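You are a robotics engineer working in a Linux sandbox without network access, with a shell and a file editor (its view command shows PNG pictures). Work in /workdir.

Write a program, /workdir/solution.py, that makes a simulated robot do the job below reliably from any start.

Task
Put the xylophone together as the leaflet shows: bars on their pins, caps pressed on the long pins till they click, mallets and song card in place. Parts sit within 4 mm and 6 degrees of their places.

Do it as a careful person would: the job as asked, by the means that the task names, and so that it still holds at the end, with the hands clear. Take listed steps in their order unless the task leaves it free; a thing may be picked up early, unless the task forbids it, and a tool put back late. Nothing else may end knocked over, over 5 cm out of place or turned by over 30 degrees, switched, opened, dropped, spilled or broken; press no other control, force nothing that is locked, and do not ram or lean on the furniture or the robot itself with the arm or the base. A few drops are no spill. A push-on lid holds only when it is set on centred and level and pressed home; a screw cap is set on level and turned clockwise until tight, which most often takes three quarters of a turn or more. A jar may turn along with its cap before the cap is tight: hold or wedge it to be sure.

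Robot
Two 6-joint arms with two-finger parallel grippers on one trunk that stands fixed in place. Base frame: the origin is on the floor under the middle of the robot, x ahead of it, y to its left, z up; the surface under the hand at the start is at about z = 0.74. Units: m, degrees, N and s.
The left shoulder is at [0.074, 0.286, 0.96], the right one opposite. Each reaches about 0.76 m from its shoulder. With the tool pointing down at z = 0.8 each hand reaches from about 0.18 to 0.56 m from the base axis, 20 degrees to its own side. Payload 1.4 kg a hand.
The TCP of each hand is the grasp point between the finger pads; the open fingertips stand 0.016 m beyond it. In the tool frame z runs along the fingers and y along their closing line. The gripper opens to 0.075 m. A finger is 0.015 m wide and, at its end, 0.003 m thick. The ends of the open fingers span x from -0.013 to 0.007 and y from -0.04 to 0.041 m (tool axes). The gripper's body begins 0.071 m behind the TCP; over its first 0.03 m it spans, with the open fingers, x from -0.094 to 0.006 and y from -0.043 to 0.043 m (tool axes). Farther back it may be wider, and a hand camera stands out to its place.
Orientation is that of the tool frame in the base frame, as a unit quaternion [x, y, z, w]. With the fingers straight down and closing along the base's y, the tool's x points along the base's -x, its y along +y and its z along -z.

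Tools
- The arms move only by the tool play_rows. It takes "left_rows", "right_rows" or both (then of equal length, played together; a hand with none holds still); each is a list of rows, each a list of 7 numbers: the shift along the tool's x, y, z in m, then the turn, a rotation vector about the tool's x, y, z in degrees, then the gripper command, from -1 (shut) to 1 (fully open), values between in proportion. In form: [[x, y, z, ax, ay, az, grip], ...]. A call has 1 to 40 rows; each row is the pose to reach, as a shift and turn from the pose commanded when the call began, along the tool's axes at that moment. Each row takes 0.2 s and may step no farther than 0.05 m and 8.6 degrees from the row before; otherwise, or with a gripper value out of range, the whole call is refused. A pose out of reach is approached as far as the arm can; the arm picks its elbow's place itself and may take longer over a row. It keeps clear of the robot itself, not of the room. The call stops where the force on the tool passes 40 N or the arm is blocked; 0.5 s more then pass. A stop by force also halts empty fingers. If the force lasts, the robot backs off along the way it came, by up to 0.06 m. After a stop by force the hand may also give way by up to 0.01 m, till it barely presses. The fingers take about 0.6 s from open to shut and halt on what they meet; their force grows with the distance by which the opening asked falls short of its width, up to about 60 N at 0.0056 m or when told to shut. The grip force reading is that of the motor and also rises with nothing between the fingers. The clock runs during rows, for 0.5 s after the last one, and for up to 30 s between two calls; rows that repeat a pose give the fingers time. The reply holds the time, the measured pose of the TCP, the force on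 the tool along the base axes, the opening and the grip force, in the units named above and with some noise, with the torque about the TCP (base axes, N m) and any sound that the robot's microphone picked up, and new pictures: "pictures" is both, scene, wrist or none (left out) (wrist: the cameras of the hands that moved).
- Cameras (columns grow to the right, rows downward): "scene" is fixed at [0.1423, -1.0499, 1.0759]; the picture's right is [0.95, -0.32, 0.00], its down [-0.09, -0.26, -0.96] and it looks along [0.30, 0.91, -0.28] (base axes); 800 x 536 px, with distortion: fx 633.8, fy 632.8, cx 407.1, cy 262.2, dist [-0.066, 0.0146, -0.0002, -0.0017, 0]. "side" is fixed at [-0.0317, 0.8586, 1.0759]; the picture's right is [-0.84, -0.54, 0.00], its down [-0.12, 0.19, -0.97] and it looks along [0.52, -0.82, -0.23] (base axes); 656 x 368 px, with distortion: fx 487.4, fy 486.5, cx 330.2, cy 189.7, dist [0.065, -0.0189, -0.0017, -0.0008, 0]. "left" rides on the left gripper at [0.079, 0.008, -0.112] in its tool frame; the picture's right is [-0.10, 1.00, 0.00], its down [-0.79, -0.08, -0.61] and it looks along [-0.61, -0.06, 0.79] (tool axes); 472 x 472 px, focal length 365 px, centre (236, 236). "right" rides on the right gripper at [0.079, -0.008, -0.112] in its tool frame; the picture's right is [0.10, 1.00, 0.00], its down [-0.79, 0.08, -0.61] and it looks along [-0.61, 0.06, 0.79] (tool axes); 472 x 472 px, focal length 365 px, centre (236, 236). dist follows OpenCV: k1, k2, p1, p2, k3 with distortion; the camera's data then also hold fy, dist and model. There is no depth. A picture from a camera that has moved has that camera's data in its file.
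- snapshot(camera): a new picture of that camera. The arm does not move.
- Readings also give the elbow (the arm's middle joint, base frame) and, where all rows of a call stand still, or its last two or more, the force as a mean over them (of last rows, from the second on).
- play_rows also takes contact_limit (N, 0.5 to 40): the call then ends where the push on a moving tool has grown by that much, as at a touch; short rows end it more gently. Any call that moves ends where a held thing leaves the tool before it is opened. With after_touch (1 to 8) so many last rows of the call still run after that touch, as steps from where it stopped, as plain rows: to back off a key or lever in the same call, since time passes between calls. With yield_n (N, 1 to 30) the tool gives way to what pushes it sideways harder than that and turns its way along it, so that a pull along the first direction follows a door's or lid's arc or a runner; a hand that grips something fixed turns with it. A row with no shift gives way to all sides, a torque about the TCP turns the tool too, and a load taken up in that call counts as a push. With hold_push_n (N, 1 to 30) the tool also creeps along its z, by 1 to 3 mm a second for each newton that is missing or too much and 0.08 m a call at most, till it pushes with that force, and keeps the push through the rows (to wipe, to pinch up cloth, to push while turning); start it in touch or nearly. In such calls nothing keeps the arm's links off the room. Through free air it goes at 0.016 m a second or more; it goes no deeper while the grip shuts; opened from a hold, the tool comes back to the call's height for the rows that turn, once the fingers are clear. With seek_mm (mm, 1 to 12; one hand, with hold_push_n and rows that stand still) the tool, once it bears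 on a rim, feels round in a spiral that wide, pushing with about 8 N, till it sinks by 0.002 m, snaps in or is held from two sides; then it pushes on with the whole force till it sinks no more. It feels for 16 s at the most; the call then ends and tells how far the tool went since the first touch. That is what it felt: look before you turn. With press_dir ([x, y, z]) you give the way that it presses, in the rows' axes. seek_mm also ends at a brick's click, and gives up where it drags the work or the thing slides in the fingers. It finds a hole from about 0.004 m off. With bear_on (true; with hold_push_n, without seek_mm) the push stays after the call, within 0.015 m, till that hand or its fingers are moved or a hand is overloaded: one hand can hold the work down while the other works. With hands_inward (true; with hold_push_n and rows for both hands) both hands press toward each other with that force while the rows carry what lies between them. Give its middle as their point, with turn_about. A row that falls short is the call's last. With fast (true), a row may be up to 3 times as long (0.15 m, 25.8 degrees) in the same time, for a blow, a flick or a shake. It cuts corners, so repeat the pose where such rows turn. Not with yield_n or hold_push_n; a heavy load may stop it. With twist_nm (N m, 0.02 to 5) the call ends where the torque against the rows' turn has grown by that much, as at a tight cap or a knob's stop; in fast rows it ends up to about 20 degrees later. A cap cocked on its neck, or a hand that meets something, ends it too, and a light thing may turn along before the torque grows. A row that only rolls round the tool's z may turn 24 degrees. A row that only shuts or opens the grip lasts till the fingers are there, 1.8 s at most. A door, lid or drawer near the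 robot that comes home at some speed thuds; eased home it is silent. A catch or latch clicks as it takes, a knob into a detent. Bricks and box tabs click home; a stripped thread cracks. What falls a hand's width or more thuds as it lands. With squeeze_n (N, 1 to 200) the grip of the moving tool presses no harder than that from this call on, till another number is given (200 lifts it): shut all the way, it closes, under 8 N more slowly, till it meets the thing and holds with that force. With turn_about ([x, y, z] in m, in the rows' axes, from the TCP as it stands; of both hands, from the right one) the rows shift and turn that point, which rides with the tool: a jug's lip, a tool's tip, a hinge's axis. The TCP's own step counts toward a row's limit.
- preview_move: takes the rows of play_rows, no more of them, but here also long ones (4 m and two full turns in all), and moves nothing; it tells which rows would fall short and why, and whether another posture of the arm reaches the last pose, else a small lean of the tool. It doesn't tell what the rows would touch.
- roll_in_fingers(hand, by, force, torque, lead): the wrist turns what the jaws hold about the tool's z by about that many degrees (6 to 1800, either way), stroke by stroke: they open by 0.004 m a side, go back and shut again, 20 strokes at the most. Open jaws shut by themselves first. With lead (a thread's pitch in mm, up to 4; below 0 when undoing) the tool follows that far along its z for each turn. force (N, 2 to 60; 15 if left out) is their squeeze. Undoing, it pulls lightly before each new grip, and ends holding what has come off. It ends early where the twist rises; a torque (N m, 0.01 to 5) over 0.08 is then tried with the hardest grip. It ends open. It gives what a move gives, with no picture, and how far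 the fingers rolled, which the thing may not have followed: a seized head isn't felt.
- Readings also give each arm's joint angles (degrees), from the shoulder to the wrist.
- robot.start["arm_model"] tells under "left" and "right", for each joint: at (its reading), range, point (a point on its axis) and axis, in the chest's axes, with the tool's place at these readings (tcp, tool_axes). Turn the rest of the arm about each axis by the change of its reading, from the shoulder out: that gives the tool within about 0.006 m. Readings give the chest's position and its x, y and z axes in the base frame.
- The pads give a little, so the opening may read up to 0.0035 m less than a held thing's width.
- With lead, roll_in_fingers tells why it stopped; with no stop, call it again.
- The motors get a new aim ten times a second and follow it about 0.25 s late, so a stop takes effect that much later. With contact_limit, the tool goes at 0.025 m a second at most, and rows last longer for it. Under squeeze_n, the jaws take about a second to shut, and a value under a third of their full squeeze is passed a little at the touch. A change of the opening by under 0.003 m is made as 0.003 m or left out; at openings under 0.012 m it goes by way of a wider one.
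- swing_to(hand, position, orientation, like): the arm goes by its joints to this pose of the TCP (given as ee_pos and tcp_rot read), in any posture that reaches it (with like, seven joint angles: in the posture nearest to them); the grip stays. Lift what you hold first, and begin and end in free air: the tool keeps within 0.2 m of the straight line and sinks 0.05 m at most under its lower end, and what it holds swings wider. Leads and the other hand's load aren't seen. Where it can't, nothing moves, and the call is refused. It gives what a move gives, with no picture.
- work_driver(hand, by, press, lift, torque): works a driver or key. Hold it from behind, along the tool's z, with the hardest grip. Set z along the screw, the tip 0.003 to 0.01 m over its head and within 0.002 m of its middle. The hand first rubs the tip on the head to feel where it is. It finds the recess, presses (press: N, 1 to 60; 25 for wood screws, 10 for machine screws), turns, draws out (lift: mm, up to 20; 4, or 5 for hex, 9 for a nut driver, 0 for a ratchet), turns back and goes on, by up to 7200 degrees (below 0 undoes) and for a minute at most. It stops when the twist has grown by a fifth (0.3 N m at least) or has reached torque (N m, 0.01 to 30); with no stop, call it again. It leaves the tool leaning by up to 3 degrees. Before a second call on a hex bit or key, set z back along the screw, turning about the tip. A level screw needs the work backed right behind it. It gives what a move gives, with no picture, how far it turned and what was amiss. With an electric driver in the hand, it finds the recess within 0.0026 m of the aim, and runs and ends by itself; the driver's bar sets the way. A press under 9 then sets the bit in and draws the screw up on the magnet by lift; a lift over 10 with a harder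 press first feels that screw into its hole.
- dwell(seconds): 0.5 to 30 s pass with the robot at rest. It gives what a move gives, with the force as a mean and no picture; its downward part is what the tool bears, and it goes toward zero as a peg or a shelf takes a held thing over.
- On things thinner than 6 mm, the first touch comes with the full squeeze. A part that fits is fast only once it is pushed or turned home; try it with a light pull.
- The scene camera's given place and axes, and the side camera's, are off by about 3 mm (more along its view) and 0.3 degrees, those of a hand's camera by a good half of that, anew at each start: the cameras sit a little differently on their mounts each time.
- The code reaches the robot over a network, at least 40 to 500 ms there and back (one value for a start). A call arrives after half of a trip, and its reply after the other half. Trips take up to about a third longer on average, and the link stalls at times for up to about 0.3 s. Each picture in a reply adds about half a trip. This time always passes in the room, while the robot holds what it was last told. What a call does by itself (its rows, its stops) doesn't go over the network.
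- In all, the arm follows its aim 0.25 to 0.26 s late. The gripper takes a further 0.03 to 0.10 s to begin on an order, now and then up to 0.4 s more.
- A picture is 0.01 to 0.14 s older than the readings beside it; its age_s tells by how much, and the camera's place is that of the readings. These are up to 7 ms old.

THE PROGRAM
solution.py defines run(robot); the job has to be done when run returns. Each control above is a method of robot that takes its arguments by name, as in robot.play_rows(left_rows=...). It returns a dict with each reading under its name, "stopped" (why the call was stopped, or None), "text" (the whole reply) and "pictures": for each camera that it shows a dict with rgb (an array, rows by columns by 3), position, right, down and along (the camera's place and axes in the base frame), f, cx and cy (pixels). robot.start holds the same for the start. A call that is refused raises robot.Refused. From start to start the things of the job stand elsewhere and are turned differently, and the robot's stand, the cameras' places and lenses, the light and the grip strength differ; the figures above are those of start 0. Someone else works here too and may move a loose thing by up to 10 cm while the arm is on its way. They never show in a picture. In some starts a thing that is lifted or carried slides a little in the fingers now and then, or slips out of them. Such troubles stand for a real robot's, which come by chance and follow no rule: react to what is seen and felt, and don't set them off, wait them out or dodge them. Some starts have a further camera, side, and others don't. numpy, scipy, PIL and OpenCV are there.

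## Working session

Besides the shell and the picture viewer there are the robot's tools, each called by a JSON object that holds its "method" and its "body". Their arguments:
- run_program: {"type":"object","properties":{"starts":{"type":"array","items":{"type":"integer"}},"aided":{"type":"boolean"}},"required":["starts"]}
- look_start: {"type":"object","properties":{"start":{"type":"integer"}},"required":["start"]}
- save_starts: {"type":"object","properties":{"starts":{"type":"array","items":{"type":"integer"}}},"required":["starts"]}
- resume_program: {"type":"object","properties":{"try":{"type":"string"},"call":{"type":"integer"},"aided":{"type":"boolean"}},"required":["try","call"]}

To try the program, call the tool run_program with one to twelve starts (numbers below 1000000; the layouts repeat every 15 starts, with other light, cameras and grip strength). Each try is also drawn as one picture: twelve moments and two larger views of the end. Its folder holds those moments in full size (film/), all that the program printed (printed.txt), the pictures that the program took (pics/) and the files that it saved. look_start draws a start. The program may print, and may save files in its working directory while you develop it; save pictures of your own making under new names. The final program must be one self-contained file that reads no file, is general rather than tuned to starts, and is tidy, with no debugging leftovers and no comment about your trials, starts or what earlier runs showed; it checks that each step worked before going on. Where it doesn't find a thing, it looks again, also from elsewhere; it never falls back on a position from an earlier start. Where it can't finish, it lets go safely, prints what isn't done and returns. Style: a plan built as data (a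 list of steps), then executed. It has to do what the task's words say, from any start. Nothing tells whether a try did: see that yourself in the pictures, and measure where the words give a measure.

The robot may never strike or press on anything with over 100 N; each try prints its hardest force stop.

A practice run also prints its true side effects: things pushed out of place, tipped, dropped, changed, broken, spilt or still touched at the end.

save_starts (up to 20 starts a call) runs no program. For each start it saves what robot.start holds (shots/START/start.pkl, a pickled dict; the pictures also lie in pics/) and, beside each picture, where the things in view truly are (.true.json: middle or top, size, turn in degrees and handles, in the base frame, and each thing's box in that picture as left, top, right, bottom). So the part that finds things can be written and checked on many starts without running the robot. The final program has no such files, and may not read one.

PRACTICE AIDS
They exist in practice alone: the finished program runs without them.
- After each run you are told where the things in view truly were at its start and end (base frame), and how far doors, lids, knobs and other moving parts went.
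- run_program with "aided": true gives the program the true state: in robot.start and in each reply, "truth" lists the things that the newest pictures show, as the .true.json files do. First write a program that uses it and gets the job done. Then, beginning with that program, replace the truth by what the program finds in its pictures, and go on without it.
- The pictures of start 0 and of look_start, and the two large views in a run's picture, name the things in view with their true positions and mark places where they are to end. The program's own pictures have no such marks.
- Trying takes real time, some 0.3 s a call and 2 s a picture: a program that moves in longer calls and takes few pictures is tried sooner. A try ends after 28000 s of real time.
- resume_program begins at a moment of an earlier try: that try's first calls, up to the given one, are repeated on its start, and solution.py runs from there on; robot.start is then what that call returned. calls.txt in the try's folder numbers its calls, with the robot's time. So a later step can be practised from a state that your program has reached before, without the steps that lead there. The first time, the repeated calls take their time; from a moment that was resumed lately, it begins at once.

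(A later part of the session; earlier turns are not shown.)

```bash
cd /workdir; cat dev/c_vision.py
```

```text
# ----------------------------------------------------------------------------- pictures

# Material: lowest and highest hue in degrees, and least saturation, with the table balanced to grey.
MATERIALS = {"red": (-8, 9, 0.42), "orange": (15, 30, 0.67), "yellow": (41, 63, 0.53), "green": (86, 120, 0.28),
             "teal": (163, 187, 0.27), "blue": (202, 229, 0.3), "purple": (252, 294, 0.22), "pink": (-42, -8, 0.19),
             "felt": (-12, 12, 0.3), "wood": (28, 62, 0.2), "warm": (14, 64, 0.24)}
IN_GLARE = {"red": (-7, 7, 0.24), "orange": (10, 21, 0.28), "green": (82, 115, 0.2), "teal": (145, 185, 0.17)}
SCATTER = np.random.default_rng(0).standard_normal((1500, 6)) * (np.arange(1500) > 0)[:, None]


def ramp(x, low, high):
    return np.clip((x - low) / (high - low), 0, 1)


def hue_and_saturation(rgb):
    hsv = cv2.cvtColor(rgb, cv2.COLOR_RGB2HSV)
    return (hsv[..., 0] + 50) % 360 - 50, hsv[..., 1] * hsv[..., 2] / (hsv[..., 2] + 3)


def likeness(hue, saturation, material):
    return np.max([ramp(np.minimum(hue - low, high - hue), -2, 2) * ramp(saturation, least - 0.04, least + 0.04)
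                   for low, high, least in (table[material] for table in (MATERIALS, IN_GLARE) if material in table)], 0)


def finger_hulls(opening):
    """Convex point sets, in the tool frame, that cover the fingers and the gripper's body."""
    hulls = []
    for s in (-1, 1):
        tip, middle, top = ([(x, s * (opening / 2 + y), z) for x in (back, 0.006) for y in (0, thick)]
                            for back, thick, z in ((-0.006, 0.003, 0.016), (-0.029, 0.008, -0.008), (-0.08, 0.029, -0.06)))
        hulls += [tip + middle, middle + top]
    return hulls + [[(x, y, z) for x in (-0.094, 0.007) for y in (-0.05, 0.05) for z in (-0.062, -0.11)]]


class Look:
    """One picture of a hand camera, with the joint angles that it was taken at."""

    def __init__(self, arm, picture, opening):
        self.arm, self.raw = arm, np.asarray(picture["rgb"])
        self.f, self.centre = picture["f"], np.array([picture["cx"], picture["cy"]]) - 0.3
        self.size = np.array(self.raw.shape[1::-1])
        axes = Rot.from_matrix(np.array([picture[k] for k in ("right", "down", "along")]).T).as_matrix()
        self.q = inverse(arm.hand, pose(axes, picture["position"]) @ inv(MOUNT[arm.hand]))
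        self.slack = arm.slack
        self.gripper = np.zeros(self.raw.shape[:2], np.uint8)
        for hull in finger_hulls(opening):
            self.paint(self.gripper, apply(inv(MOUNT[arm.hand]), hull))
        self.gripper[int(self.centre[1] + 0.42 * self.f):] = 1
        self.gripper = cv2.dilate(self.gripper, np.ones((13, 13), np.uint8))
        self.camera = arm.camera(self.q, self.slack)

    @property
    def rgb(self):
        return self.raw * self.arm.balance

    def pixels(self, X):
        return X[..., :2] / np.maximum(X[..., 2:], 0.01) * self.f + self.centre

    def project(self, points):
        return self.pixels(apply(inv(self.camera), points))

    def on_plane(self, uv, z):
        rays = np.c_[(np.asarray(uv, float) - self.centre) / self.f, np.ones(len(uv))] @ self.camera[:3, :3].T
        return self.camera[:3, 3] + rays * (z - self.camera[2, 3]) / np.minimum(rays[:, 2:], -0.02)

    def paint(self, mask, X):
        if X[:, 2].max() > 0.02:
            cv2.fillConvexPoly(mask, cv2.convexHull(np.round(self.pixels(X)).astype(np.int32)), 1)

    def covered(self, things):
        """The pixels that the gripper or these things hide."""
        if not things:
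            return self.gripper
        mask = np.zeros_like(self.gripper)
        for thing in things:
            for box in thing.boxes:
                self.paint(mask, apply(inv(self.camera) @ thing.T, box.corners))
        return cv2.dilate(mask, np.ones((7, 7), np.uint8)) | self.gripper

    def clear(self, uv, mask, border=4):
        ok = (uv.min(-1) > border) & ((self.size - uv).min(-1) > border + 1)
        ok[ok] = mask[np.round(uv[ok][:, 1]).astype(int), np.round(uv[ok][:, 0]).astype(int)] == 0
        return ok

    def table_pixels(self):
        uv = np.stack(np.meshgrid(*[np.arange(8, n - 8, 8) for n in self.size]), -1).reshape(-1, 2)
        where, rgb = self.on_plane(uv, TABLE), self.raw[uv[:, 1], uv[:, 0]] + 1.0
        return rgb[self.clear(uv, self.gripper) & (np.abs(where[:, :2] - (0.44, 0.1)) < (0.24, 0.55)).all(1)
                   & (np.ptp(rgb, axis=1) < 0.25 * rgb.max(1))]

    def table_level(self):
        rgb = self.table_pixels()
        return np.median(rgb) if len(rgb) > 20 else 140.0

    def sample(self, uv):
        uv = uv.astype(np.float32)
        return cv2.remap(self.raw, uv[..., 0], uv[..., 1], cv2.INTER_LINEAR,
                         borderMode=cv2.BORDER_REPLICATE) * self.arm.balance


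def find_edges(look, uv, normal, reach, material, mask):
    """How far along each normal the material ends, in pixels; NaN where it shows no clean edge."""
    steps = np.arange(-reach - 3, reach + 4)
    line = uv[:, None] + steps[:, None] * normal[:, None]
    along = normal[:, None, ::-1] * (1, -1)
    colour = (look.sample(line) + look.sample(line + along) + look.sample(line - along)) / 3
    hue, saturation = hue_and_saturation(colour)
    if material == "white":
        level = np.log(colour.min(-1) + 10)
        score = np.minimum(4 * (level[:, 1:-5] - level[:, 5:-1]), 1) * (saturation[:, 1:-5] < 0.22)
        score += 0.5 * (level[:, 2:-4] - level[:, 4:-2]) * (score > 0)
    else:
        like = likeness(hue, saturation, material)
        score = (like[:, :-6] + like[:, 1:-5] + like[:, 2:-4] - like[:, 4:-2] - like[:, 5:-1] - like[:, 6:]) / 3
    free = look.clear(line, mask, 1)
    score = score * (free[:, :-6] & free[:, 6:])
    best = np.argmax(score - 0.25 * np.abs(steps[3:-3]) / reach, 1)
    rows = np.arange(len(uv))
    window = colour[rows[:, None], best[:, None] + np.arange(7)]
    inside, outside = window[:, :2].mean(1), window[:, -2:].mean(1)
    if material == "white":
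        slope = np.maximum(-np.diff(window.min(-1), axis=1), 0) ** 2
        offset = slope @ np.arange(-2.5, 3) / (slope.sum(1) + 1e-6)
    else:
        apart = inside - unit(outside) * (inside * unit(outside)).sum(1, keepdims=True)
        share = (window * apart[:, None]).sum(-1) / ((apart * apart).sum(1)[:, None] + 1e-6)
        offset = np.clip(share[:, 1:-1], 0, 1).sum(1) - 2.5
    return np.where(score[rows, best] > 0.55, steps[3:-3][best] + offset, np.nan)


def contrast(look, uv, normal):
    """How much the colour changes across these pixels."""
    a, b = (np.log(look.sample(uv + side * normal) + 15) for side in (-0.75, 0.75))
    return norm(a - b)


def find_contrast(look, uv, normal, reach):
    """How far along each normal the nearest strong edge of any kind lies; NaN where there is none."""
    steps = np.arange(-reach - 0.5, reach + 1, 0.5)
    strength = contrast(look, uv[:, None] + steps[:, None] * normal[:, None], normal[:, None])
    best = 1 + np.argmax((strength * (1 - 0.5 * (steps / reach) ** 2))[:, 1:-1], 1)
    before, peak, after = (strength[np.arange(len(uv)), best + k] for k in (-1, 0, 1))
    offset = steps[best] + 0.25 * (before - after) / (before - 2 * peak + after - 1e-9)
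    return np.where((peak > 0.1) & (peak >= np.maximum(before, after)), offset, np.nan)


def hidden(points, eye, boxes):
    """Which points lie behind one of the boxes, given as pose and half size, as seen from the eye."""
    T, half = np.array([inv(T) for T, _ in boxes]), np.array([half for _, half in boxes])[:, None]
    start = np.einsum("bij,nj->bni", T[:, :3, :3], points) + T[:, None, :3, 3]
    way = (T[:, :3, :3] @ eye + T[:, :3, 3])[:, None] - start + 1e-12
    first, last = np.sort([(-half - start) / way, (half - start) / way], 0)
    return (np.maximum(first.max(-1), 0) < np.minimum(last.min(-1), 1)).any(0)


class Fit:
    """A thing as one picture shows it: its pose in the camera, how sure that is, and how much of it was seen."""

    def __init__(self, look, thing, in_camera, information, seen, expected):
        self.look, self.thing, self.in_camera, self.information = look, thing, in_camera, information
        self.seen, self.share = seen, seen / max(expected, 1)
        self.T = look.camera @ in_camera


def project_outline(look, outline, Z):
    """The points of an outline that lie before the camera, their pixels and their outward normals there."""
    points, run, out = outline(inv(Z)[:3, 3])
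    uv = look.pixels(apply(Z, points))
    normal = unit(look.pixels(apply(Z, points + 1e-4 * run)) - uv)[:, ::-1] * (1, -1)
    normal *= np.where(((look.pixels(apply(Z, points + 1e-4 * out)) - uv) * normal).sum(1, keepdims=True) < 0, -1, 1)
    depth = apply(Z, points)[:, 2]
    ok = (depth > 0.04) & (depth < (1.0 if outline.material else 0.26))
    return points[ok], uv[ok], normal[ok]


def visible(look, thing, outline, Z, others, mask):
    """The same, without the points that are hidden."""
    points, uv, normal = project_outline(look, outline, Z)
    ok = look.clear(uv + 3 * normal, mask) & look.clear(uv - 3 * normal, mask)
    if outline.material is None:
        ok = look.clear(uv, look.gripper * (thing.kind != "cap"))
        boxes = [(box.T, box.half - 0.0006) for box in thing.boxes if thing.kind == "frame"]
        boxes += [(inv(look.camera @ Z) @ other.T @ box.T, box.half + 0.001) for other in others for box in other.boxes]
        if boxes and ok.any():
            ok[ok] = ~hidden(points[ok], inv(Z)[:3, 3], boxes)
    return points[ok], uv[ok], normal[ok]


def match_outline(look, thing, outline, Z, reach, others, mask):
    """Rows of a model point, the pixel where it is found or NaN, the normal, and whether that went by colour."""
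    points, uv, normal = visible(look, thing, outline, Z, others, mask)
    if not len(points):
        return np.zeros((0, 8))
    offset = (find_edges(look, uv, normal, reach, outline.material, mask) if outline.material
              else find_contrast(look, uv, normal, reach))
    return np.c_[points, uv + offset[:, None] * normal, normal, np.full(len(uv), outline.material is not None)]


def best_pose(look, points, normal, Z, covariance):
    """The pose, near Z as the covariance has it, at which these points meet most edges."""
    best = np.zeros(6)
    for scale in (1.3, 0.3) if len(points) else ():
        tried = best + scale * SCATTER
        moves = tried @ np.linalg.cholesky(covariance).T
        uv = look.pixels(apply(Z, points + moves[:, None, :3] + np.cross(moves[:, None, 3:], points)))
        k = np.argmax(5 * np.minimum(contrast(look, uv, normal[None]), 0.2).sum(1) - 0.5 * (tried ** 2).sum(1))
        best = tried[k]
    return Z @ step6(np.linalg.cholesky(covariance) @ best)


def fit_thing(look, thing, T, spread, reaches=(10, 5, 3), others=(), by_colour=True):
    """Moves the pose T until the thing's edges lie on the picture's. The others may hide parts of it.

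    spread is the covariance of T, or its six standard deviations, in the thing's own axes.
    """
    prior = np.linalg.inv(spread if np.ndim(spread) == 2 else np.diag(np.square(spread)))
    mask = look.covered(others)
    Z = start = inv(look.camera) @ T
    swell, information, searched = 0.0, np.zeros((6, 6)), False
    fine = thing.details + thing.edges * (not by_colour)
    for reach in reaches:
        if reach <= 4 and fine and not searched:
            points, _, normal = map(np.concatenate, zip(*[visible(look, thing, o, Z, others, mask) for o in fine]))
            Z, searched = best_pose(look, points, normal, Z, np.linalg.inv(prior + 0.1 * information)), True
        outlines = thing.outlines * by_colour + fine * (reach <= 4)
        expected = np.concatenate([match_outline(look, thing, o, Z, reach, others, mask) for o in outlines])
        matches = expected[np.isfinite(expected[:, 3])]
        if len(matches) < 8:
            return None
        points, target, normal, coloured = matches[:, :3], matches[:, 3:5], matches[:, 5:7], matches[:, 7]
        for scale in np.geomspace(max(reach / 2, 1.0), max(reach / 8, 0.7), 5):
            X = apply(Z, points)
            miss = ((look.pixels(X) - target) * normal).sum(1) + swell * coloured
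            slope = np.c_[normal, -(normal * X[:, :2]).sum(1) / X[:, 2]] * look.f / X[:, 2:] @ Z[:3, :3]
            J = np.c_[slope, np.cross(points, slope), coloured]
            weight = 1 / (1 + (miss / scale) ** 2) ** 2
            H = J.T @ (J * weight[:, None]) + np.diag([0] * 6 + [8.0])
            gradient = J.T @ (weight * miss) + np.r_[prior @ vector6(inv(start) @ Z), 8.0 * swell]
            move = -np.linalg.solve(H + np.pad(prior, (0, 1)), gradient)
            Z, swell = Z @ step6(move[:6]), swell + move[6]
        information = H[:6, :6] - np.outer(H[:6, 6], H[6, :6]) / H[6, 6]
    fit = Fit(look, thing, Z, information, int((np.abs(miss[coloured == by_colour]) < 1.3).sum()),
              (expected[:, 7] == by_colour).sum())
    fit.debug = (points, target, normal, coloured, miss, swell)  # dev
    fit.by_colour, fit.fine = by_colour, (int((np.abs(miss[coloured == 0]) < 1.3).sum()), int((expected[:, 7] == 0).sum()))  # dev
    return fit


def recognise(look, thing, T, spread, others=()):
    """The fit of a thing close to the camera, by colour or, where that is spoilt, by contrast; None if it isn't near T."""
    fits = [fit_thing(look, thing, T, spread, (14, 7, 4, 3), others)] if thing.kind != "cap" else []
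    if not any(fit and fit.share > 0.75 for fit in fits):
        fits.append(fit_thing(look, thing, T, spread, (3, 2), others, False))
    return max((fit for fit in fits if fit and fit.share > 0.5), key=lambda fit: fit.share, default=None)


# ----------------------------------------------------------------------------- the table from above

CELL, GRID_ORIGIN, GRID_SHAPE = 0.003, np.array([0.15, -0.75]), (550, 250)
CELLS = GRID_ORIGIN + CELL * np.stack(np.meshgrid(np.arange(GRID_SHAPE[1]), np.arange(GRID_SHAPE[0])), -1)


def from_above(look, height):
    """A picture laid onto a level plane: the cells that it covers, their colours, and how well it sees each."""
    first = np.maximum(((look.camera[1::-1, 3] - GRID_ORIGIN[::-1] - 0.6) / CELL).astype(int), 0)
    region = np.s_[first[0]:first[0] + int(1.2 / CELL), first[1]:]
    C = inv(look.camera)
    X = CELLS[region].astype(np.float32) @ C[:3, :2].T.astype(np.float32) + np.float32(apply(C, UP * (TABLE + height)))
    uv, distance = look.pixels(X), norm(X)
    seen = look.clear(uv, look.gripper, 2) & (X[..., 2] > 0.03) & (distance < 0.65)
    return region, look.sample(uv), seen * (look.camera[2, 3] - TABLE - height) / distance ** 4


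class TopView:
    """What several pictures show on a level plane."""

    def __init__(self, looks, height):
        rows, numbers = [], np.arange(np.prod(GRID_SHAPE)).reshape(GRID_SHAPE)
        for look in looks:
            region, rgb, weight = from_above(look, height)
            seen = weight > 0
            rows.append([numbers[region][seen], weight[seen], rgb.min(-1)[seen] / look.table_level()]
                        + [part[seen] for part in hue_and_saturation(rgb)])
        self.cells, self.weight, self.white, self.hue, self.saturation = map(np.concatenate, zip(*rows))

    def average(self, like):
        """From -1 for no to 1 for yes, for each cell; 0 where no picture saw it."""
        total, weight = (np.bincount(self.cells, w, np.prod(GRID_SHAPE)) for w in (self.weight * (2 * like - 1), self.weight))
        return np.float32(total / (weight + 0.2)).reshape(GRID_SHAPE)

    def of(self, *materials):
        return self.average(np.max([ramp(self.white, 1.2, 1.4) if m == "white" else likeness(self.hue, self.saturation, m)
                                    for m in materials], 0))


def footprint(thing, grow=0.0, T=None):
    """The cells under a thing."""
    mask = np.zeros(GRID_SHAPE, np.uint8)
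    for box in thing.boxes:
        corners = apply(thing.T if T is None else T, Box(box.T[:3, 3], box.half + grow, yaw_of(box.T)).corners)
        cv2.fillConvexPoly(mask, cv2.convexHull(np.round((corners[:, :2] - GRID_ORIGIN) / CELL).astype(np.int32)), 1)
    return mask > 0


def search_shape(layers, angles, allowed=None, count=1):
    """Best level poses for a pattern. Each layer is an evidence map, a box in the pattern, a rim and a weight."""
    radius = int(max(norm(box.corners[:, :2]).max() + rim for _, box, rim, _ in layers) / CELL) + 1
    grid = CELL * np.stack(np.meshgrid(np.arange(-radius, radius + 1), np.arange(-radius, radius + 1), [0]), -1)[:, :, 0]
    best, best_angle = np.full(GRID_SHAPE, -9.0), np.zeros(GRID_SHAPE)
    for angle in angles:
        score = 0
        for layer, box, rim, weight in layers:
            local = (grid @ rz(angle) - box.T[:3, 3]) @ box.T[:3, :3]
            outside = (np.abs(local[..., :2]) - box.half[:2]).max(-1)
            inner, band = ramp(outside, CELL / 2, -CELL / 2), 1.0 * ((outside > CELL / 2) & (outside < rim))
            kernel = inner / inner.sum() - band / max(band.sum(), 1)
            score = score + weight / 2 * cv2.filter2D(layer, -1, kernel, borderType=cv2.BORDER_CONSTANT)
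        best_angle[score > best] = angle
        best = np.maximum(best, score)
    if allowed is not None:
        best[~allowed] = -9
    found = []
    for _ in range(count):
        cell = np.unravel_index(best.argmax(), GRID_SHAPE)
        found.append((best[cell], flat(*CELLS[cell], best_angle[cell])))
        best[norm(CELLS - CELLS[cell]) < 0.02] = -9
    return found


def cap_evidence(looks, height=0.012):
    """For each cell, how much brighter a white disc there is than most of what lies around it."""
    total, weights = np.zeros(GRID_SHAPE), np.full(GRID_SHAPE, 0.2)
    around = np.round(ring(0.014, 0, 8)[:, :2] / CELL).astype(int)
    for look in looks:
        region, rgb, weight = from_above(look, height)
        rgb = cv2.blur(rgb, (3, 3))
        white = rgb.min(-1)
        rim = np.sort([np.roll(white, tuple(d), (0, 1)) for d in around], 0)[-3]
        weight = weight * cv2.erode((weight > 0).astype(np.uint8), np.ones((5, 5), np.uint8))
        brighter = white / np.maximum(rim, 0.8 * look.table_level()) - 1
        total[region] += weight * np.clip(brighter, 0, 0.4) * (hue_and_saturation(rgb)[1] < 0.15)
        weights[region] += weight
    return total / weights


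# ----------------------------------------------------------------------------- calibration

# What an arm's readings leave out: joint offsets, its foot's pose, its camera's pose, sag per N m, and backlash.
ERROR_MEAN = np.r_[np.zeros(8), -0.003, np.radians([0, -0.85, 0]), np.zeros(6),
                   np.radians([0, 0.08, 0, 0.3, 0, 0]), np.radians([-0.09, -0.07, -0.02, -0.06, -0.19, -0.13])]
ERROR_SPREAD = np.r_[np.radians([0.5, 1, 1.5, 3, 2, 3]), 0.011, 0.004, 0.005, np.radians([0.3, 0.4, 0.1]),
                     [0.002] * 3, np.radians([0.2] * 3), np.radians([0.01, 0.08, 0.2, 0.6, 0.6, 0.5]),
                     np.radians([0.05] * 6)]
VIEW_NOISE = np.diag(np.r_[[0.0004] * 3, np.radians([0.1] * 3)] ** 2)
LEVEL_MOVES = np.eye(6)[:, [0, 1, 5]]


class ArmModel:
    """Tells where an arm's tool and camera truly are for given readings. slack is each joint's last way, -1 to 1."""

    def __init__(self, hand):
        self.hand, self.errors = hand, ERROR_MEAN.copy()
        self.slack, self.balance = np.zeros(6), np.ones(3, np.float32)

    def foot(self):
        return pose(p=PAN_AXIS[self.hand]) @ step6(self.errors[6:12]) @ pose(p=-PAN_AXIS[self.hand])

    def bend(self, q, slack):
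        e = self.errors
        return np.degrees(e[:6] + e[18:24] * gravity_torque(self.hand, q) + e[24:] * slack)

    def tool(self, q, slack=0.0):
        return self.foot() @ forward(self.hand, q + self.bend(q, slack))

    def camera(self, q, slack=0.0):
        return self.tool(q, slack) @ self.mount()

    def mount(self):
        return MOUNT[self.hand] @ step6(self.errors[12:18])

    def camera_slopes(self, q, slack):
        """How the camera moves with each of the errors, as twists in the base frame."""
        _, points, axes = chain(self.hand, q + self.bend(q, slack))
        joints = adjoint(self.foot()) @ np.r_[np.cross(points, axes).T, axes.T]
        return np.c_[joints, adjoint(pose(p=PAN_AXIS[self.hand])), adjoint(self.camera(q, slack)),
                     joints * gravity_torque(self.hand, q), joints * slack]

    def angles(self, T, slack=0.0):
        """The readings at which the tool truly has the pose T."""
        bent = q = inverse(self.hand, inv(self.foot()) @ T)
        for _ in range(2):
            q = bent - self.bend(q, slack)
        return q


def fit_weight(fit):
    """A fit's information once the unsteadiness of the arm is allowed for."""
    A = adjoint(inv(fit.in_camera))
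    return np.linalg.solve(np.eye(6) + fit.information @ A @ VIEW_NOISE @ A.T, fit.information)


def calibrate(arms, fits):
    """Adjusts the arms' errors, and the poses of the things lying flat on the table, to agree with all fits."""
    things = list({fit.thing.name: fit.thing for fit in fits}.values())
    n = len(ERROR_SPREAD)
    size = n * len(arms) + 3 * len(things)
    weights = [fit_weight(fit) for fit in fits]
    for scale in (3000.0, 1000.0, 300.0, 100.0, 30.0, 30.0):
        prior = np.r_[np.tile(ERROR_SPREAD ** -2, len(arms)), np.ones(3 * len(things))]
        H = np.diag(prior)
        gradient = prior * np.r_[np.concatenate([a.errors - ERROR_MEAN for a in arms]), np.zeros(3 * len(things))]
        views = {v: (v.arm.camera(v.q, v.slack), v.arm.camera_slopes(v.q, v.slack)) for v in {f.look for f in fits}}
        for fit, weight in zip(fits, weights):
            camera, slopes = views[fit.look]
            miss = vector6(inv(camera @ fit.in_camera) @ fit.thing.T)
            J = np.zeros((6, size))
            J[:, n * arms.index(fit.look.arm):][:, :n] = -adjoint(inv(fit.thing.T)) @ slopes
            J[:, n * len(arms) + 3 * things.index(fit.thing):][:, :3] = LEVEL_MOVES
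            fit.miss = miss @ weight @ miss
            weight = weight / (1 + fit.miss / scale)
            H += J.T @ weight @ J
            gradient += J.T @ weight @ miss
        move = -np.linalg.solve(H, gradient)
        for k, arm in enumerate(arms):
            arm.errors = arm.errors + move[n * k:][:n]
        for k, thing in enumerate(things):
            thing.T = thing.T @ step6(LEVEL_MOVES @ move[n * len(arms) + 3 * k:][:3])


def balance_colours(arm, looks):
    """Finds the gains that make the table grey in this arm's camera."""
    rgb = np.concatenate([look.table_pixels() for look in looks if look.arm is arm])
    arm.balance = np.float32(1 / np.median(rgb / rgb.mean(1, keepdims=True), 0))


def first_bar_fits(look, bars):
    """Fits of the bars that lie wholly in a picture, needing only a rough idea of where the camera is."""
    hue, saturation = hue_and_saturation(cv2.GaussianBlur(look.rgb, (0, 0), 1.0))
    edge = cv2.dilate(np.pad(look.gripper[3:-3, 3:-3], 3, constant_values=1), np.ones((3, 3), np.uint8)) > 0
    fits = []
    for bar in bars:
        blobs = (likeness(hue, saturation, COLOURS[bar.index]) > 0.5).astype(np.uint8)
        count, labels, stats, _ = cv2.connectedComponentsWithStats(blobs)
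        for k in range(1, count):
            if stats[k, cv2.CC_STAT_AREA] < 400 or edge[labels == k].any():
                continue
            points = look.on_plane(np.argwhere(labels == k)[:, ::-1], TABLE + BAR_HEIGHT / 2)
            (x, y), (a, b), angle = cv2.minAreaRect(points[:, :2].astype(np.float32))
            if 0.65 < max(a, b) / bar_length(bar.index) < 1.5 and min(a, b) < 0.06 and 0.1 < x < 0.95:
                T = flat(x, y, angle + 90 * (b > a))
                fit = fit_thing(look, bar, T, [0.04] * 3 + [0.08] * 3, (20, 10, 5, 3))
                if fit and fit.share > 0.75 and abs(fit.T[2, 3] - TABLE) < 0.05:
                    fits.append(fit)
    return fits
```

```bash
cd /workdir; cat dev/d_scene.py dev/e_arm.py
```

```text
# ----------------------------------------------------------------------------- finding the things

ON_TABLE = np.array([0.01, 0.01, 0.0003, 0.002, 0.002, 0.1])
RESTING = {"mallet": np.array([0.01, 0.01, 0.008, 0.001, 0.12, 0.1]),
           "cap": np.array([0.005, 0.005, 0.0005, 0.002, 0.002, 0.001]),
           "card": np.array([0.002, 0.0006, 0.0005, 0.035, 0.002, 0.01])}


def refine(thing, T, spread, looks, others):
    """The pose near T that suits all pictures best, and the fits that agree with it."""
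    start, fits = T, []
    looks = [look for look in looks if norm(look.camera[:3, 3] - T[:3, 3]) < 0.58]
    loose = np.hypot(spread, [0.001] * 3 + [0.003] * 3)
    for reaches in ((12, 6, 3), (6, 3)):
        fits = [fit_thing(look, thing, T, loose, reaches, others) for look in looks]
        fits = [fit for fit in fits if fit and fit.share > 0.4 and fit.seen >= 10]
        for scale in (1000.0, 100.0, 20.0):
            H = np.diag(spread ** -2)
            gradient = H @ vector6(inv(start) @ T)
            for fit in fits:
                miss, weight = vector6(inv(fit.T) @ T), fit_weight(fit)
                fit.miss = miss @ weight @ miss
                weight = weight / (1 + fit.miss / scale)
                H, gradient = H + weight, gradient + weight @ miss
            T = T @ step6(-np.linalg.solve(H, gradient))
    return T, [fit for fit in fits if fit.miss < 60]


class Scene:
    """All that stands on the table."""

    def __init__(self):
        self.frame, self.card = make_frame(), make_card()
        self.stand, self.rack, self.leaflet = make_stand(), make_rack(), make_leaflet()
        self.bars = [make_bar(i) for i in range(8)]
        self.caps = [make_cap(i) for i in range(8)]
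        self.mallets = [make_mallet(i) for i in range(2)]
        self.parts = [*self.bars, *self.caps, *self.mallets, self.card]
        self.things = [self.frame, *self.bars, *self.mallets, self.stand, self.card, self.rack, self.leaflet, *self.caps]

    def known(self, *left_out):
        return [thing for thing in self.things if thing.T is not None and thing not in left_out]

    def place(self, thing, T):
        """Notes where a thing is. What sits on the frame goes with it."""
        thing.T = T
        for part in self.parts:
            if part.seat is not None:
                part.T = self.frame.T @ part.seat

    def taken(self, things, grow=0.0):
        return np.any([np.zeros(GRID_SHAPE, bool)] + [footprint(t, grow) for t in things if not t.lost], 0)

    def in_front(self, thing):
        """The things that may hide this one."""
        kinds = {"frame": ("bar", "cap", "mallet", "card"), "bar": ("mallet", "card")}.get(thing.kind, ("card",))
        return [t for t in self.known(thing) if t.kind in kinds and not t.lost
                and (t.kind == "mallet" or thing.kind != "frame" or t.seat is not None)]

    def rested(self, mallet, T):
        """A mallet's pose T, let down onto the table and the bars that lie under it."""
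        level, along = levelled(T), np.linspace(0, HANDLE_END, 50)
        under, points = np.zeros(len(along), bool), apply(level, np.outer(along, (1, 0, 0)) + 0.005 * UP)
        for bar in self.bars:
            if bar.T is not None:
                under |= bar.boxes[0].distance(apply(inv(bar.T), points)) < 0
        slopes = np.linspace(-0.2, 0.2, 201)
        balls = (BAR_HEIGHT * under + np.where(along < 0, HANDLE_RADIUS, BALL_RADIUS) - np.outer(slopes, along)).max(1)
        k = np.argmin(balls + slopes * MALLET_BALANCE + 0.02 * np.abs(slopes - T[2, 0]))
        return level @ pose(ry(-np.degrees(slopes[k])), balls[k] * UP)

    def guesses(self, thing, looks, tops):
        """Likely poses of a thing with their scores, from its pattern as seen from above. tops caches the views."""
        def seen(height, *materials):
            if height not in tops:
                tops[height] = TopView(looks, height)
            return tops[height].of(*materials)

        solid = [t for t in self.known(thing) if t.kind in ("frame", "fixture")]
        allowed = ~self.taken(solid)
        if thing is self.frame:
            bars = [bar for bar in self.bars if bar.seat is not None]
            layers = [(seen(0.011, "warm", "felt", *(COLOURS[bar.index] for bar in bars)), thing.boxes[0], 0.015, 0.5)]
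            layers += [(seen(FELT_TOP, "felt"), box, 0.02, 0.25) for box in thing.boxes[1:3]]
            layers += [(seen(0.045, COLOURS[bar.index]), Box(bar.seat[:3, 3], bar.boxes[0].half, 90), 0.012, 0.2)
                       for bar in bars[:1] + bars[-1:]]
            return search_shape(layers, range(0, 360, 4) if thing.T is None else yaw_of(thing.T) + np.arange(-60, 61, 4))
        if thing.kind == "bar":
            layer = seen(0.008, COLOURS[thing.index])
            layer[~allowed | self.taken(self.mallets)] = 0
            return search_shape([(layer, thing.boxes[0], 0.012, 1.0)], range(0, 180, 6), allowed, 2)
        if thing.kind == "mallet":
            ball, handle = seen(0.014, "red"), seen(0.014, "wood")
            others = self.taken([m for m in self.mallets if m is not thing], 0.003)
            handle[~allowed | others], ball[~allowed | others] = -0.5, -1
            found = search_shape([(ball, Box((0, 0, 0), [0.008] * 3), 0.014, 0.5), (handle, thing.boxes[1], 0.012, 0.5)],
                                 range(0, 360, 4), allowed, 2)
            return [(score, shifted(T, UP * 0.013)) for score, T in found]
        if thing.kind == "cap":
            if "caps" not in tops:
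                tops["caps"] = cv2.GaussianBlur(cap_evidence(looks), (0, 0), 0.8)
            layer = tops["caps"] * ~self.taken(solid + [c for c in self.caps if c is not thing], 0.005)
            layer *= (norm(CELLS - (0.1, 0.1)) < 0.85) & (CELLS[..., 0] > 0.19)
            cell = np.unravel_index(layer.argmax(), GRID_SHAPE)
            return [(3 * layer[cell], flat(*CELLS[cell]))]
        if thing is self.card:
            return [(1.0, shifted(self.stand.T, UP * 0.006))] if self.stand.T is not None else []
        if thing is self.leaflet:
            layer = seen(0.0, "white")
            foot = [(layer, Box((0.01, 0, 0), (0.01, 0.21, 1)), 0, 1.0), (layer, Box((-0.012, 0, 0), (0.01, 0.21, 1)), 0, -0.7)]
            ends = [(layer, Box((0.006, y, 0), (0.006, 0.012, 1)), 0, -0.15) for y in (-0.23, 0.23)]
            return search_shape(foot + ends, range(-12, 13, 2), (CELLS[..., 0] > 0.55) & (CELLS[..., 0] < 0.84))
        layer = seen(0.008, "warm")
        layer[self.taken(self.known(thing), 0.004)] = -0.5
        allowed &= norm(CELLS - (0.3, 0.1)) < 0.7
        return search_shape([(layer, thing.boxes[0], 0.015, 1.0)], range(0, 180, 4), allowed, 2)

    def locate(self, thing, looks, tops=None):
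        """Looks for a thing anywhere in these pictures. Sets its pose and tells whether it was found."""
        found, before, tops = [], thing.T, {} if tops is None else tops
        if thing is self.card:
            self.locate(self.stand, looks, tops)
        for score, T in self.guesses(thing, looks, tops):
            if score > 0.25 and not thing.outlines:
                found.append((score, T))
            elif score > 0.25:
                self.place(thing, T)
                T, fits = refine(thing, T, RESTING.get(thing.kind, ON_TABLE), looks, self.in_front(thing))
                if fits and thing.kind == "mallet":
                    T, fits = refine(thing, self.rested(thing, T), ON_TABLE, looks, self.in_front(thing))
                found += [(score * sum(fit.seen * fit.share for fit in fits), T)] * bool(fits)
        thing.score = [round(s) for s, _ in found]  # dev
        self.place(thing, max(found, key=lambda pair: pair[0])[1] if found else before)
        thing.lost = not found
        return bool(found)

    def calibrate_roughly(self, arms, looks):
        """A first calibration, on the bars that single pictures show whole."""
        fits = []
        for bar in self.bars[1:]:
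            own = [fit for look in looks for fit in first_bar_fits(look, [bar])]
            if own:
                places = np.array([fit.T[:2, 3] for fit in own])
                middle = own[np.argmin(norm(places[:, None] - places).sum(1))].T
                bar.T = flat(*middle[:2, 3], yaw_of(middle))
                for fit in own:
                    if abs(wrap(yaw_of(fit.T) - yaw_of(middle))) > 90:
                        half_turn = pose(rz(180))
                        fit.in_camera = fit.in_camera @ half_turn
                        fit.information = adjoint(half_turn) @ fit.information @ adjoint(half_turn)
                fits += [fit for fit in own if norm(fit.T[:2, 3] - middle[:2, 3]) < 0.1]
        self.adjust(arms, looks, fits)

    def calibrate_finely(self, arms, looks):
        """Calibrates on all that the pictures show of the frame and the bars."""
        for reaches, size in (((14, 7, 4), 0.01), ((5, 3), 0.004)):
            fits = [fit_thing(look, thing, thing.T, [size] * 3 + [3 * size] * 3, reaches, self.in_front(thing))
                    for look in looks for thing in [self.frame] + self.bars
                    if thing.T is not None and norm(thing.T[:3, 3] - look.camera[:3, 3]) < 0.55]
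            self.adjust(arms, looks, [fit for fit in fits if fit and fit.share > 0.5 and fit.seen > 20])

    def adjust(self, arms, looks, fits):
        self.fits = fits  # dev
        calibrate(arms, fits)
        for look in looks:
            look.camera = look.arm.camera(look.q, look.slack)

    def sketch(self, arms, looks):
        """Calibrates the arms roughly and finds about where the frame and the bars are."""
        for arm in arms:
            balance_colours(arm, looks)
        self.calibrate_roughly(arms, looks)
        tops = {}
        for thing in [self.frame] + self.bars:
            score, T = self.guesses(thing, looks, tops)[0]
            thing.T, thing.lost = (T, False) if score > 0.25 else (None, True)

    def locate_all(self, looks):
        """Finds anew all things that do not sit on the frame."""
        things = [t for t in (self.frame, self.leaflet, *self.mallets, *self.bars, self.rack, self.card, *self.caps)
                  if t.seat is None]
        tops = {}
        for thing in things:
            thing.lost |= thing.kind in ("cap", "mallet")
        for thing in things:
            self.locate(thing, looks, tops)

# ----------------------------------------------------------------------------- moving an arm

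FRICTION = np.array([0.38, 0.34, 0.7, 0.8, 0.7, 0.7])
DROOP = np.array([0.0, 0.15, 0.15, 0.0, 0.0, 0.0])
RUN_UP = np.array([0.7, 0.8, 1.0, 1.3, 1.0, 1.0])
SHOULDER = np.eye(6)[1]
FINE_JOINTS = [0, 1, 3, 5]


class Setback(Exception):
    """A step did not go as planned."""


class Arm(ArmModel):
    """One arm. q is what its joints read, aim is what they were last told; it has the thing held at the pose hold.

    first_hold is how the thing was taken, or how it came to rest after it slid.
    """

    def __init__(self, robot, hand):
        super().__init__(hand)
        self.robot, self.grip, self.held, self.hold, self.first_hold = robot, 1.0, None, None, None
        self.q = self.aim = np.delete(robot.start[hand + "_joint angles"], 2)
        self.in_step, self.heard = False, ""
        self.read(robot.start)

    def read(self, reply):
        q = np.delete(reply[self.hand + "_joint angles"], 2)
        J = np.radians(jacobian(self.hand, q)[:3])
        q = q + J.T @ np.linalg.solve(J @ J.T + 6e-6 * np.eye(3), reply[self.hand + "_ee_pos"] - forward(self.hand, q)[:3, 3])
        self.slack, self.q = np.clip(self.slack + (q - self.q) / 0.5, -1, 1), q
        self.reply, self.opening = reply, reply[self.hand + "_opening"]
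        self.heard += str(reply.get("heard") or "")

    @property
    def T(self):
        return self.tool(self.q, self.slack)

    def look(self):
        return Look(self, self.robot.snapshot(camera=self.hand)["pictures"][self.hand], self.opening)

    def swing(self, q):
        """Goes to these joint angles whatever the aim was, which also makes the aim known."""
        T = forward(self.hand, q)
        self.read(self.robot.swing_to(hand=self.hand, position=T[:3, 3].tolist(), like=np.insert(q, 2, 0).tolist(),
                                      orientation=Rot.from_matrix(T[:3, :3]).as_quat().tolist()))
        self.aim, self.in_step = q, not self.reply["stopped"]

    def rows_between(self, a, b):
        move = jacobian(self.hand, (a + b) / 2) @ np.radians(b - a)
        return max(norm(move[:3]) / 0.036, np.degrees(norm(move[3:])) / 7, np.abs(b - a).max() / 7)

    def play(self, path, **options):
        """Takes the aim through these joint angles, in a row each or more."""
        aims = [self.aim]
        for q in path:
            aims += list(np.linspace(aims[-1], q, int(self.rows_between(aims[-1], q)) + 2)[1:])
        for first in range(1, len(aims), 22):
            origin, part = inv(forward(self.hand, self.aim)), aims[first:first + 22]
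            moves = [vector6(origin @ forward(self.hand, q)) for q in part]
            rows = [[*move[:3].tolist(), *np.degrees(move[3:]).tolist(), self.grip] for move in moves]
            self.read(self.robot.play_rows(**{self.hand + "_rows": rows}, **options))
            short = re.search(r"out of reach\D*(\d+)", self.reply["text"])
            self.aim = self.q if self.reply["stopped"] else aims[first + int(short[1]) - 2] if short else part[-1]
            if self.reply["stopped"] or short:
                self.in_step = False
                raise Setback(f"the {self.hand} arm was stopped: {self.reply['stopped'] or 'out of reach'}")

    def aim_for(self, q, way=0.0, force=(0, 0, 0), torque=(0, 0, 0)):
        """The aim at which the joints, coming this way, rest at q while the tool pushes with this force."""
        friction = FRICTION + 0.1 * SHOULDER * np.abs(gravity_torque(self.hand, q))
        load = jacobian(self.hand, q).T @ np.r_[force, torque]
        return q + friction * np.clip(way, -1, 1) - DROOP + np.degrees(load / STIFFNESS)

    def follow(self, corners):
        """Goes through these joint angles at an even pace, easing in and out."""
        corners = np.array([self.q, *corners])
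        marks = np.r_[0, np.cumsum([self.rows_between(a, b) + 1e-6 for a, b in zip(corners, corners[1:])])]
        pace = np.r_[0.5, np.ones(int(marks[-1] / 0.85)), 0.5, 0.2]
        points = np.array([np.interp(np.r_[0, np.cumsum(pace)] / pace.sum() * marks[-1], marks, c) for c in corners.T]).T
        ways = np.diff(points, axis=0) / pace[:, None] / 0.3
        self.play([self.aim_for(q, way) for q, way in zip(points[1:], ways)])

    def glide(self, T, force=(0, 0, 0), torque=(0, 0, 0), step=0.008, rest=1):
        """Moves the tool straight to the pose T."""
        start, goal = self.T, self.angles(T, self.slack)
        if not margin(goal) > 0:
            raise Setback(f"the {self.hand} arm cannot reach there")
        move = vector6(inv(start) @ T)
        shares = np.linspace(0, 1, int(max(norm(move[:3]) / step, norm(move[3:]) / 0.05)) + 2)
        points = [self.angles(start @ step6(move * s), self.slack) for s in shares]
        aims = [self.aim_for(q, (goal - self.q) / 0.4, force, torque) for q in points if margin(q) > 0]
        self.play(aims + aims[-1:] * rest)

    def grips(self, thing):
        return 0.5 * WIDTH[thing.kind] - 0.0005 < self.opening < WIDTH[thing.kind] + 0.004

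    def rise(self, height):
        self.glide(self.raised(self.T, height), step=0.012, rest=0)

    def raised(self, T, height, pull=0.0):
        """The pose T lifted, and drawn toward the shoulder as far as it takes to be in reach."""
        inward = unit((PAN_AXIS[self.hand] - T[:3, 3]) * (1, 1, 0))
        for extra in np.arange(0, 0.2, 0.005):
            lifted = shifted(T, UP * height + inward * (pull + extra))
            if self.angles(lifted)[2] > min(40, self.angles(T)[2]):
                break
        return lifted

    def set_grip(self, opening, **options):
        """Opens or shuts the fingers while the joints stay at ease."""
        self.grip = float(np.clip(opening / 0.0375 - 1, -1, 1))
        self.play([self.aim_for(self.q)] * 4, **options)

    def landing(self, T, point):
        """What the fine joints lack for the tool to head as in T, with this point of it where T has it.

        Also gives by how much the point would miss, sideways, and the heading, if only the shoulder went on.
        """
        now = self.T
        J = np.radians(jacobian(self.hand, self.q + self.bend(self.q, self.slack)))
        J = np.r_[J[:3] + np.cross(J[3:].T, now[:3, :3] @ point).T, J[5:]][:, FINE_JOINTS]
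        miss = np.r_[apply(T, point) - apply(now, point), rotvec(T[:3, :3] @ now[:3, :3].T)[2]]
        lack = np.zeros(6)
        lack[FINE_JOINTS] = np.linalg.solve(J, miss)
        miss = miss - J[:, 1] * miss[2] / J[2, 1]
        return lack, norm(miss[:2]), abs(np.degrees(miss[3])), np.abs(lack[FINE_JOINTS]) * norm(J[:2].T)

    def poise(self, T, point, tolerance, turn_tolerance=2.0, gap=0.7):
        """Trims the joints till lowering the shoulder, by about gap degrees, will land the tool's point as in T.

        The joints stick and slip, so each trim takes a run-up, and is tried till it comes out close enough.
        """
        bias = np.zeros(6)
        for attempt in range(14):
            lack, miss, turn, shares = self.landing(T, point)
            if miss < tolerance * (1 + 0.05 * attempt) and turn < turn_tolerance and lack[1] > 0.25:
                break
            lack[1] -= gap
            moving = np.zeros(6, bool)
            moving[FINE_JOINTS] = (shares[0] > 0.6 * tolerance, abs(lack[1]) > gap - 0.25,
                                   shares[2] > 0.6 * tolerance, turn > 0.7 * turn_tolerance)
            moving[3] |= not moving.any()
            goal = self.q + lack * moving
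            back = np.minimum(goal - RUN_UP * moving, self.q)
            end = self.aim_for(goal + bias * moving, 1.0 * moving)
            self.play([self.aim_for(back, -1.0 * (back < self.q))] * 2 + [self.aim_for(back, 1.0 * moving), end, end])
            bias += 0.4 * np.clip(goal - self.q, -0.6, 0.6) * moving
        if attempt > 3: note('poise', attempt, round(miss * 1e3, 2), round(turn, 2), lack.round(2))

    def lower(self, degrees, force=0.0):
        """Turns the shoulder alone, which takes the tool down; what it meets there gets about this force."""
        load = np.degrees(-force * jacobian(self.hand, self.q)[2, 1] / STIFFNESS[1])
        first, last = (self.aim_for(self.q + SHOULDER * d, SHOULDER) for d in (0, degrees + load))
        self.play([*np.linspace(first, last, int((degrees + load) / 0.4) + 2), last])
```

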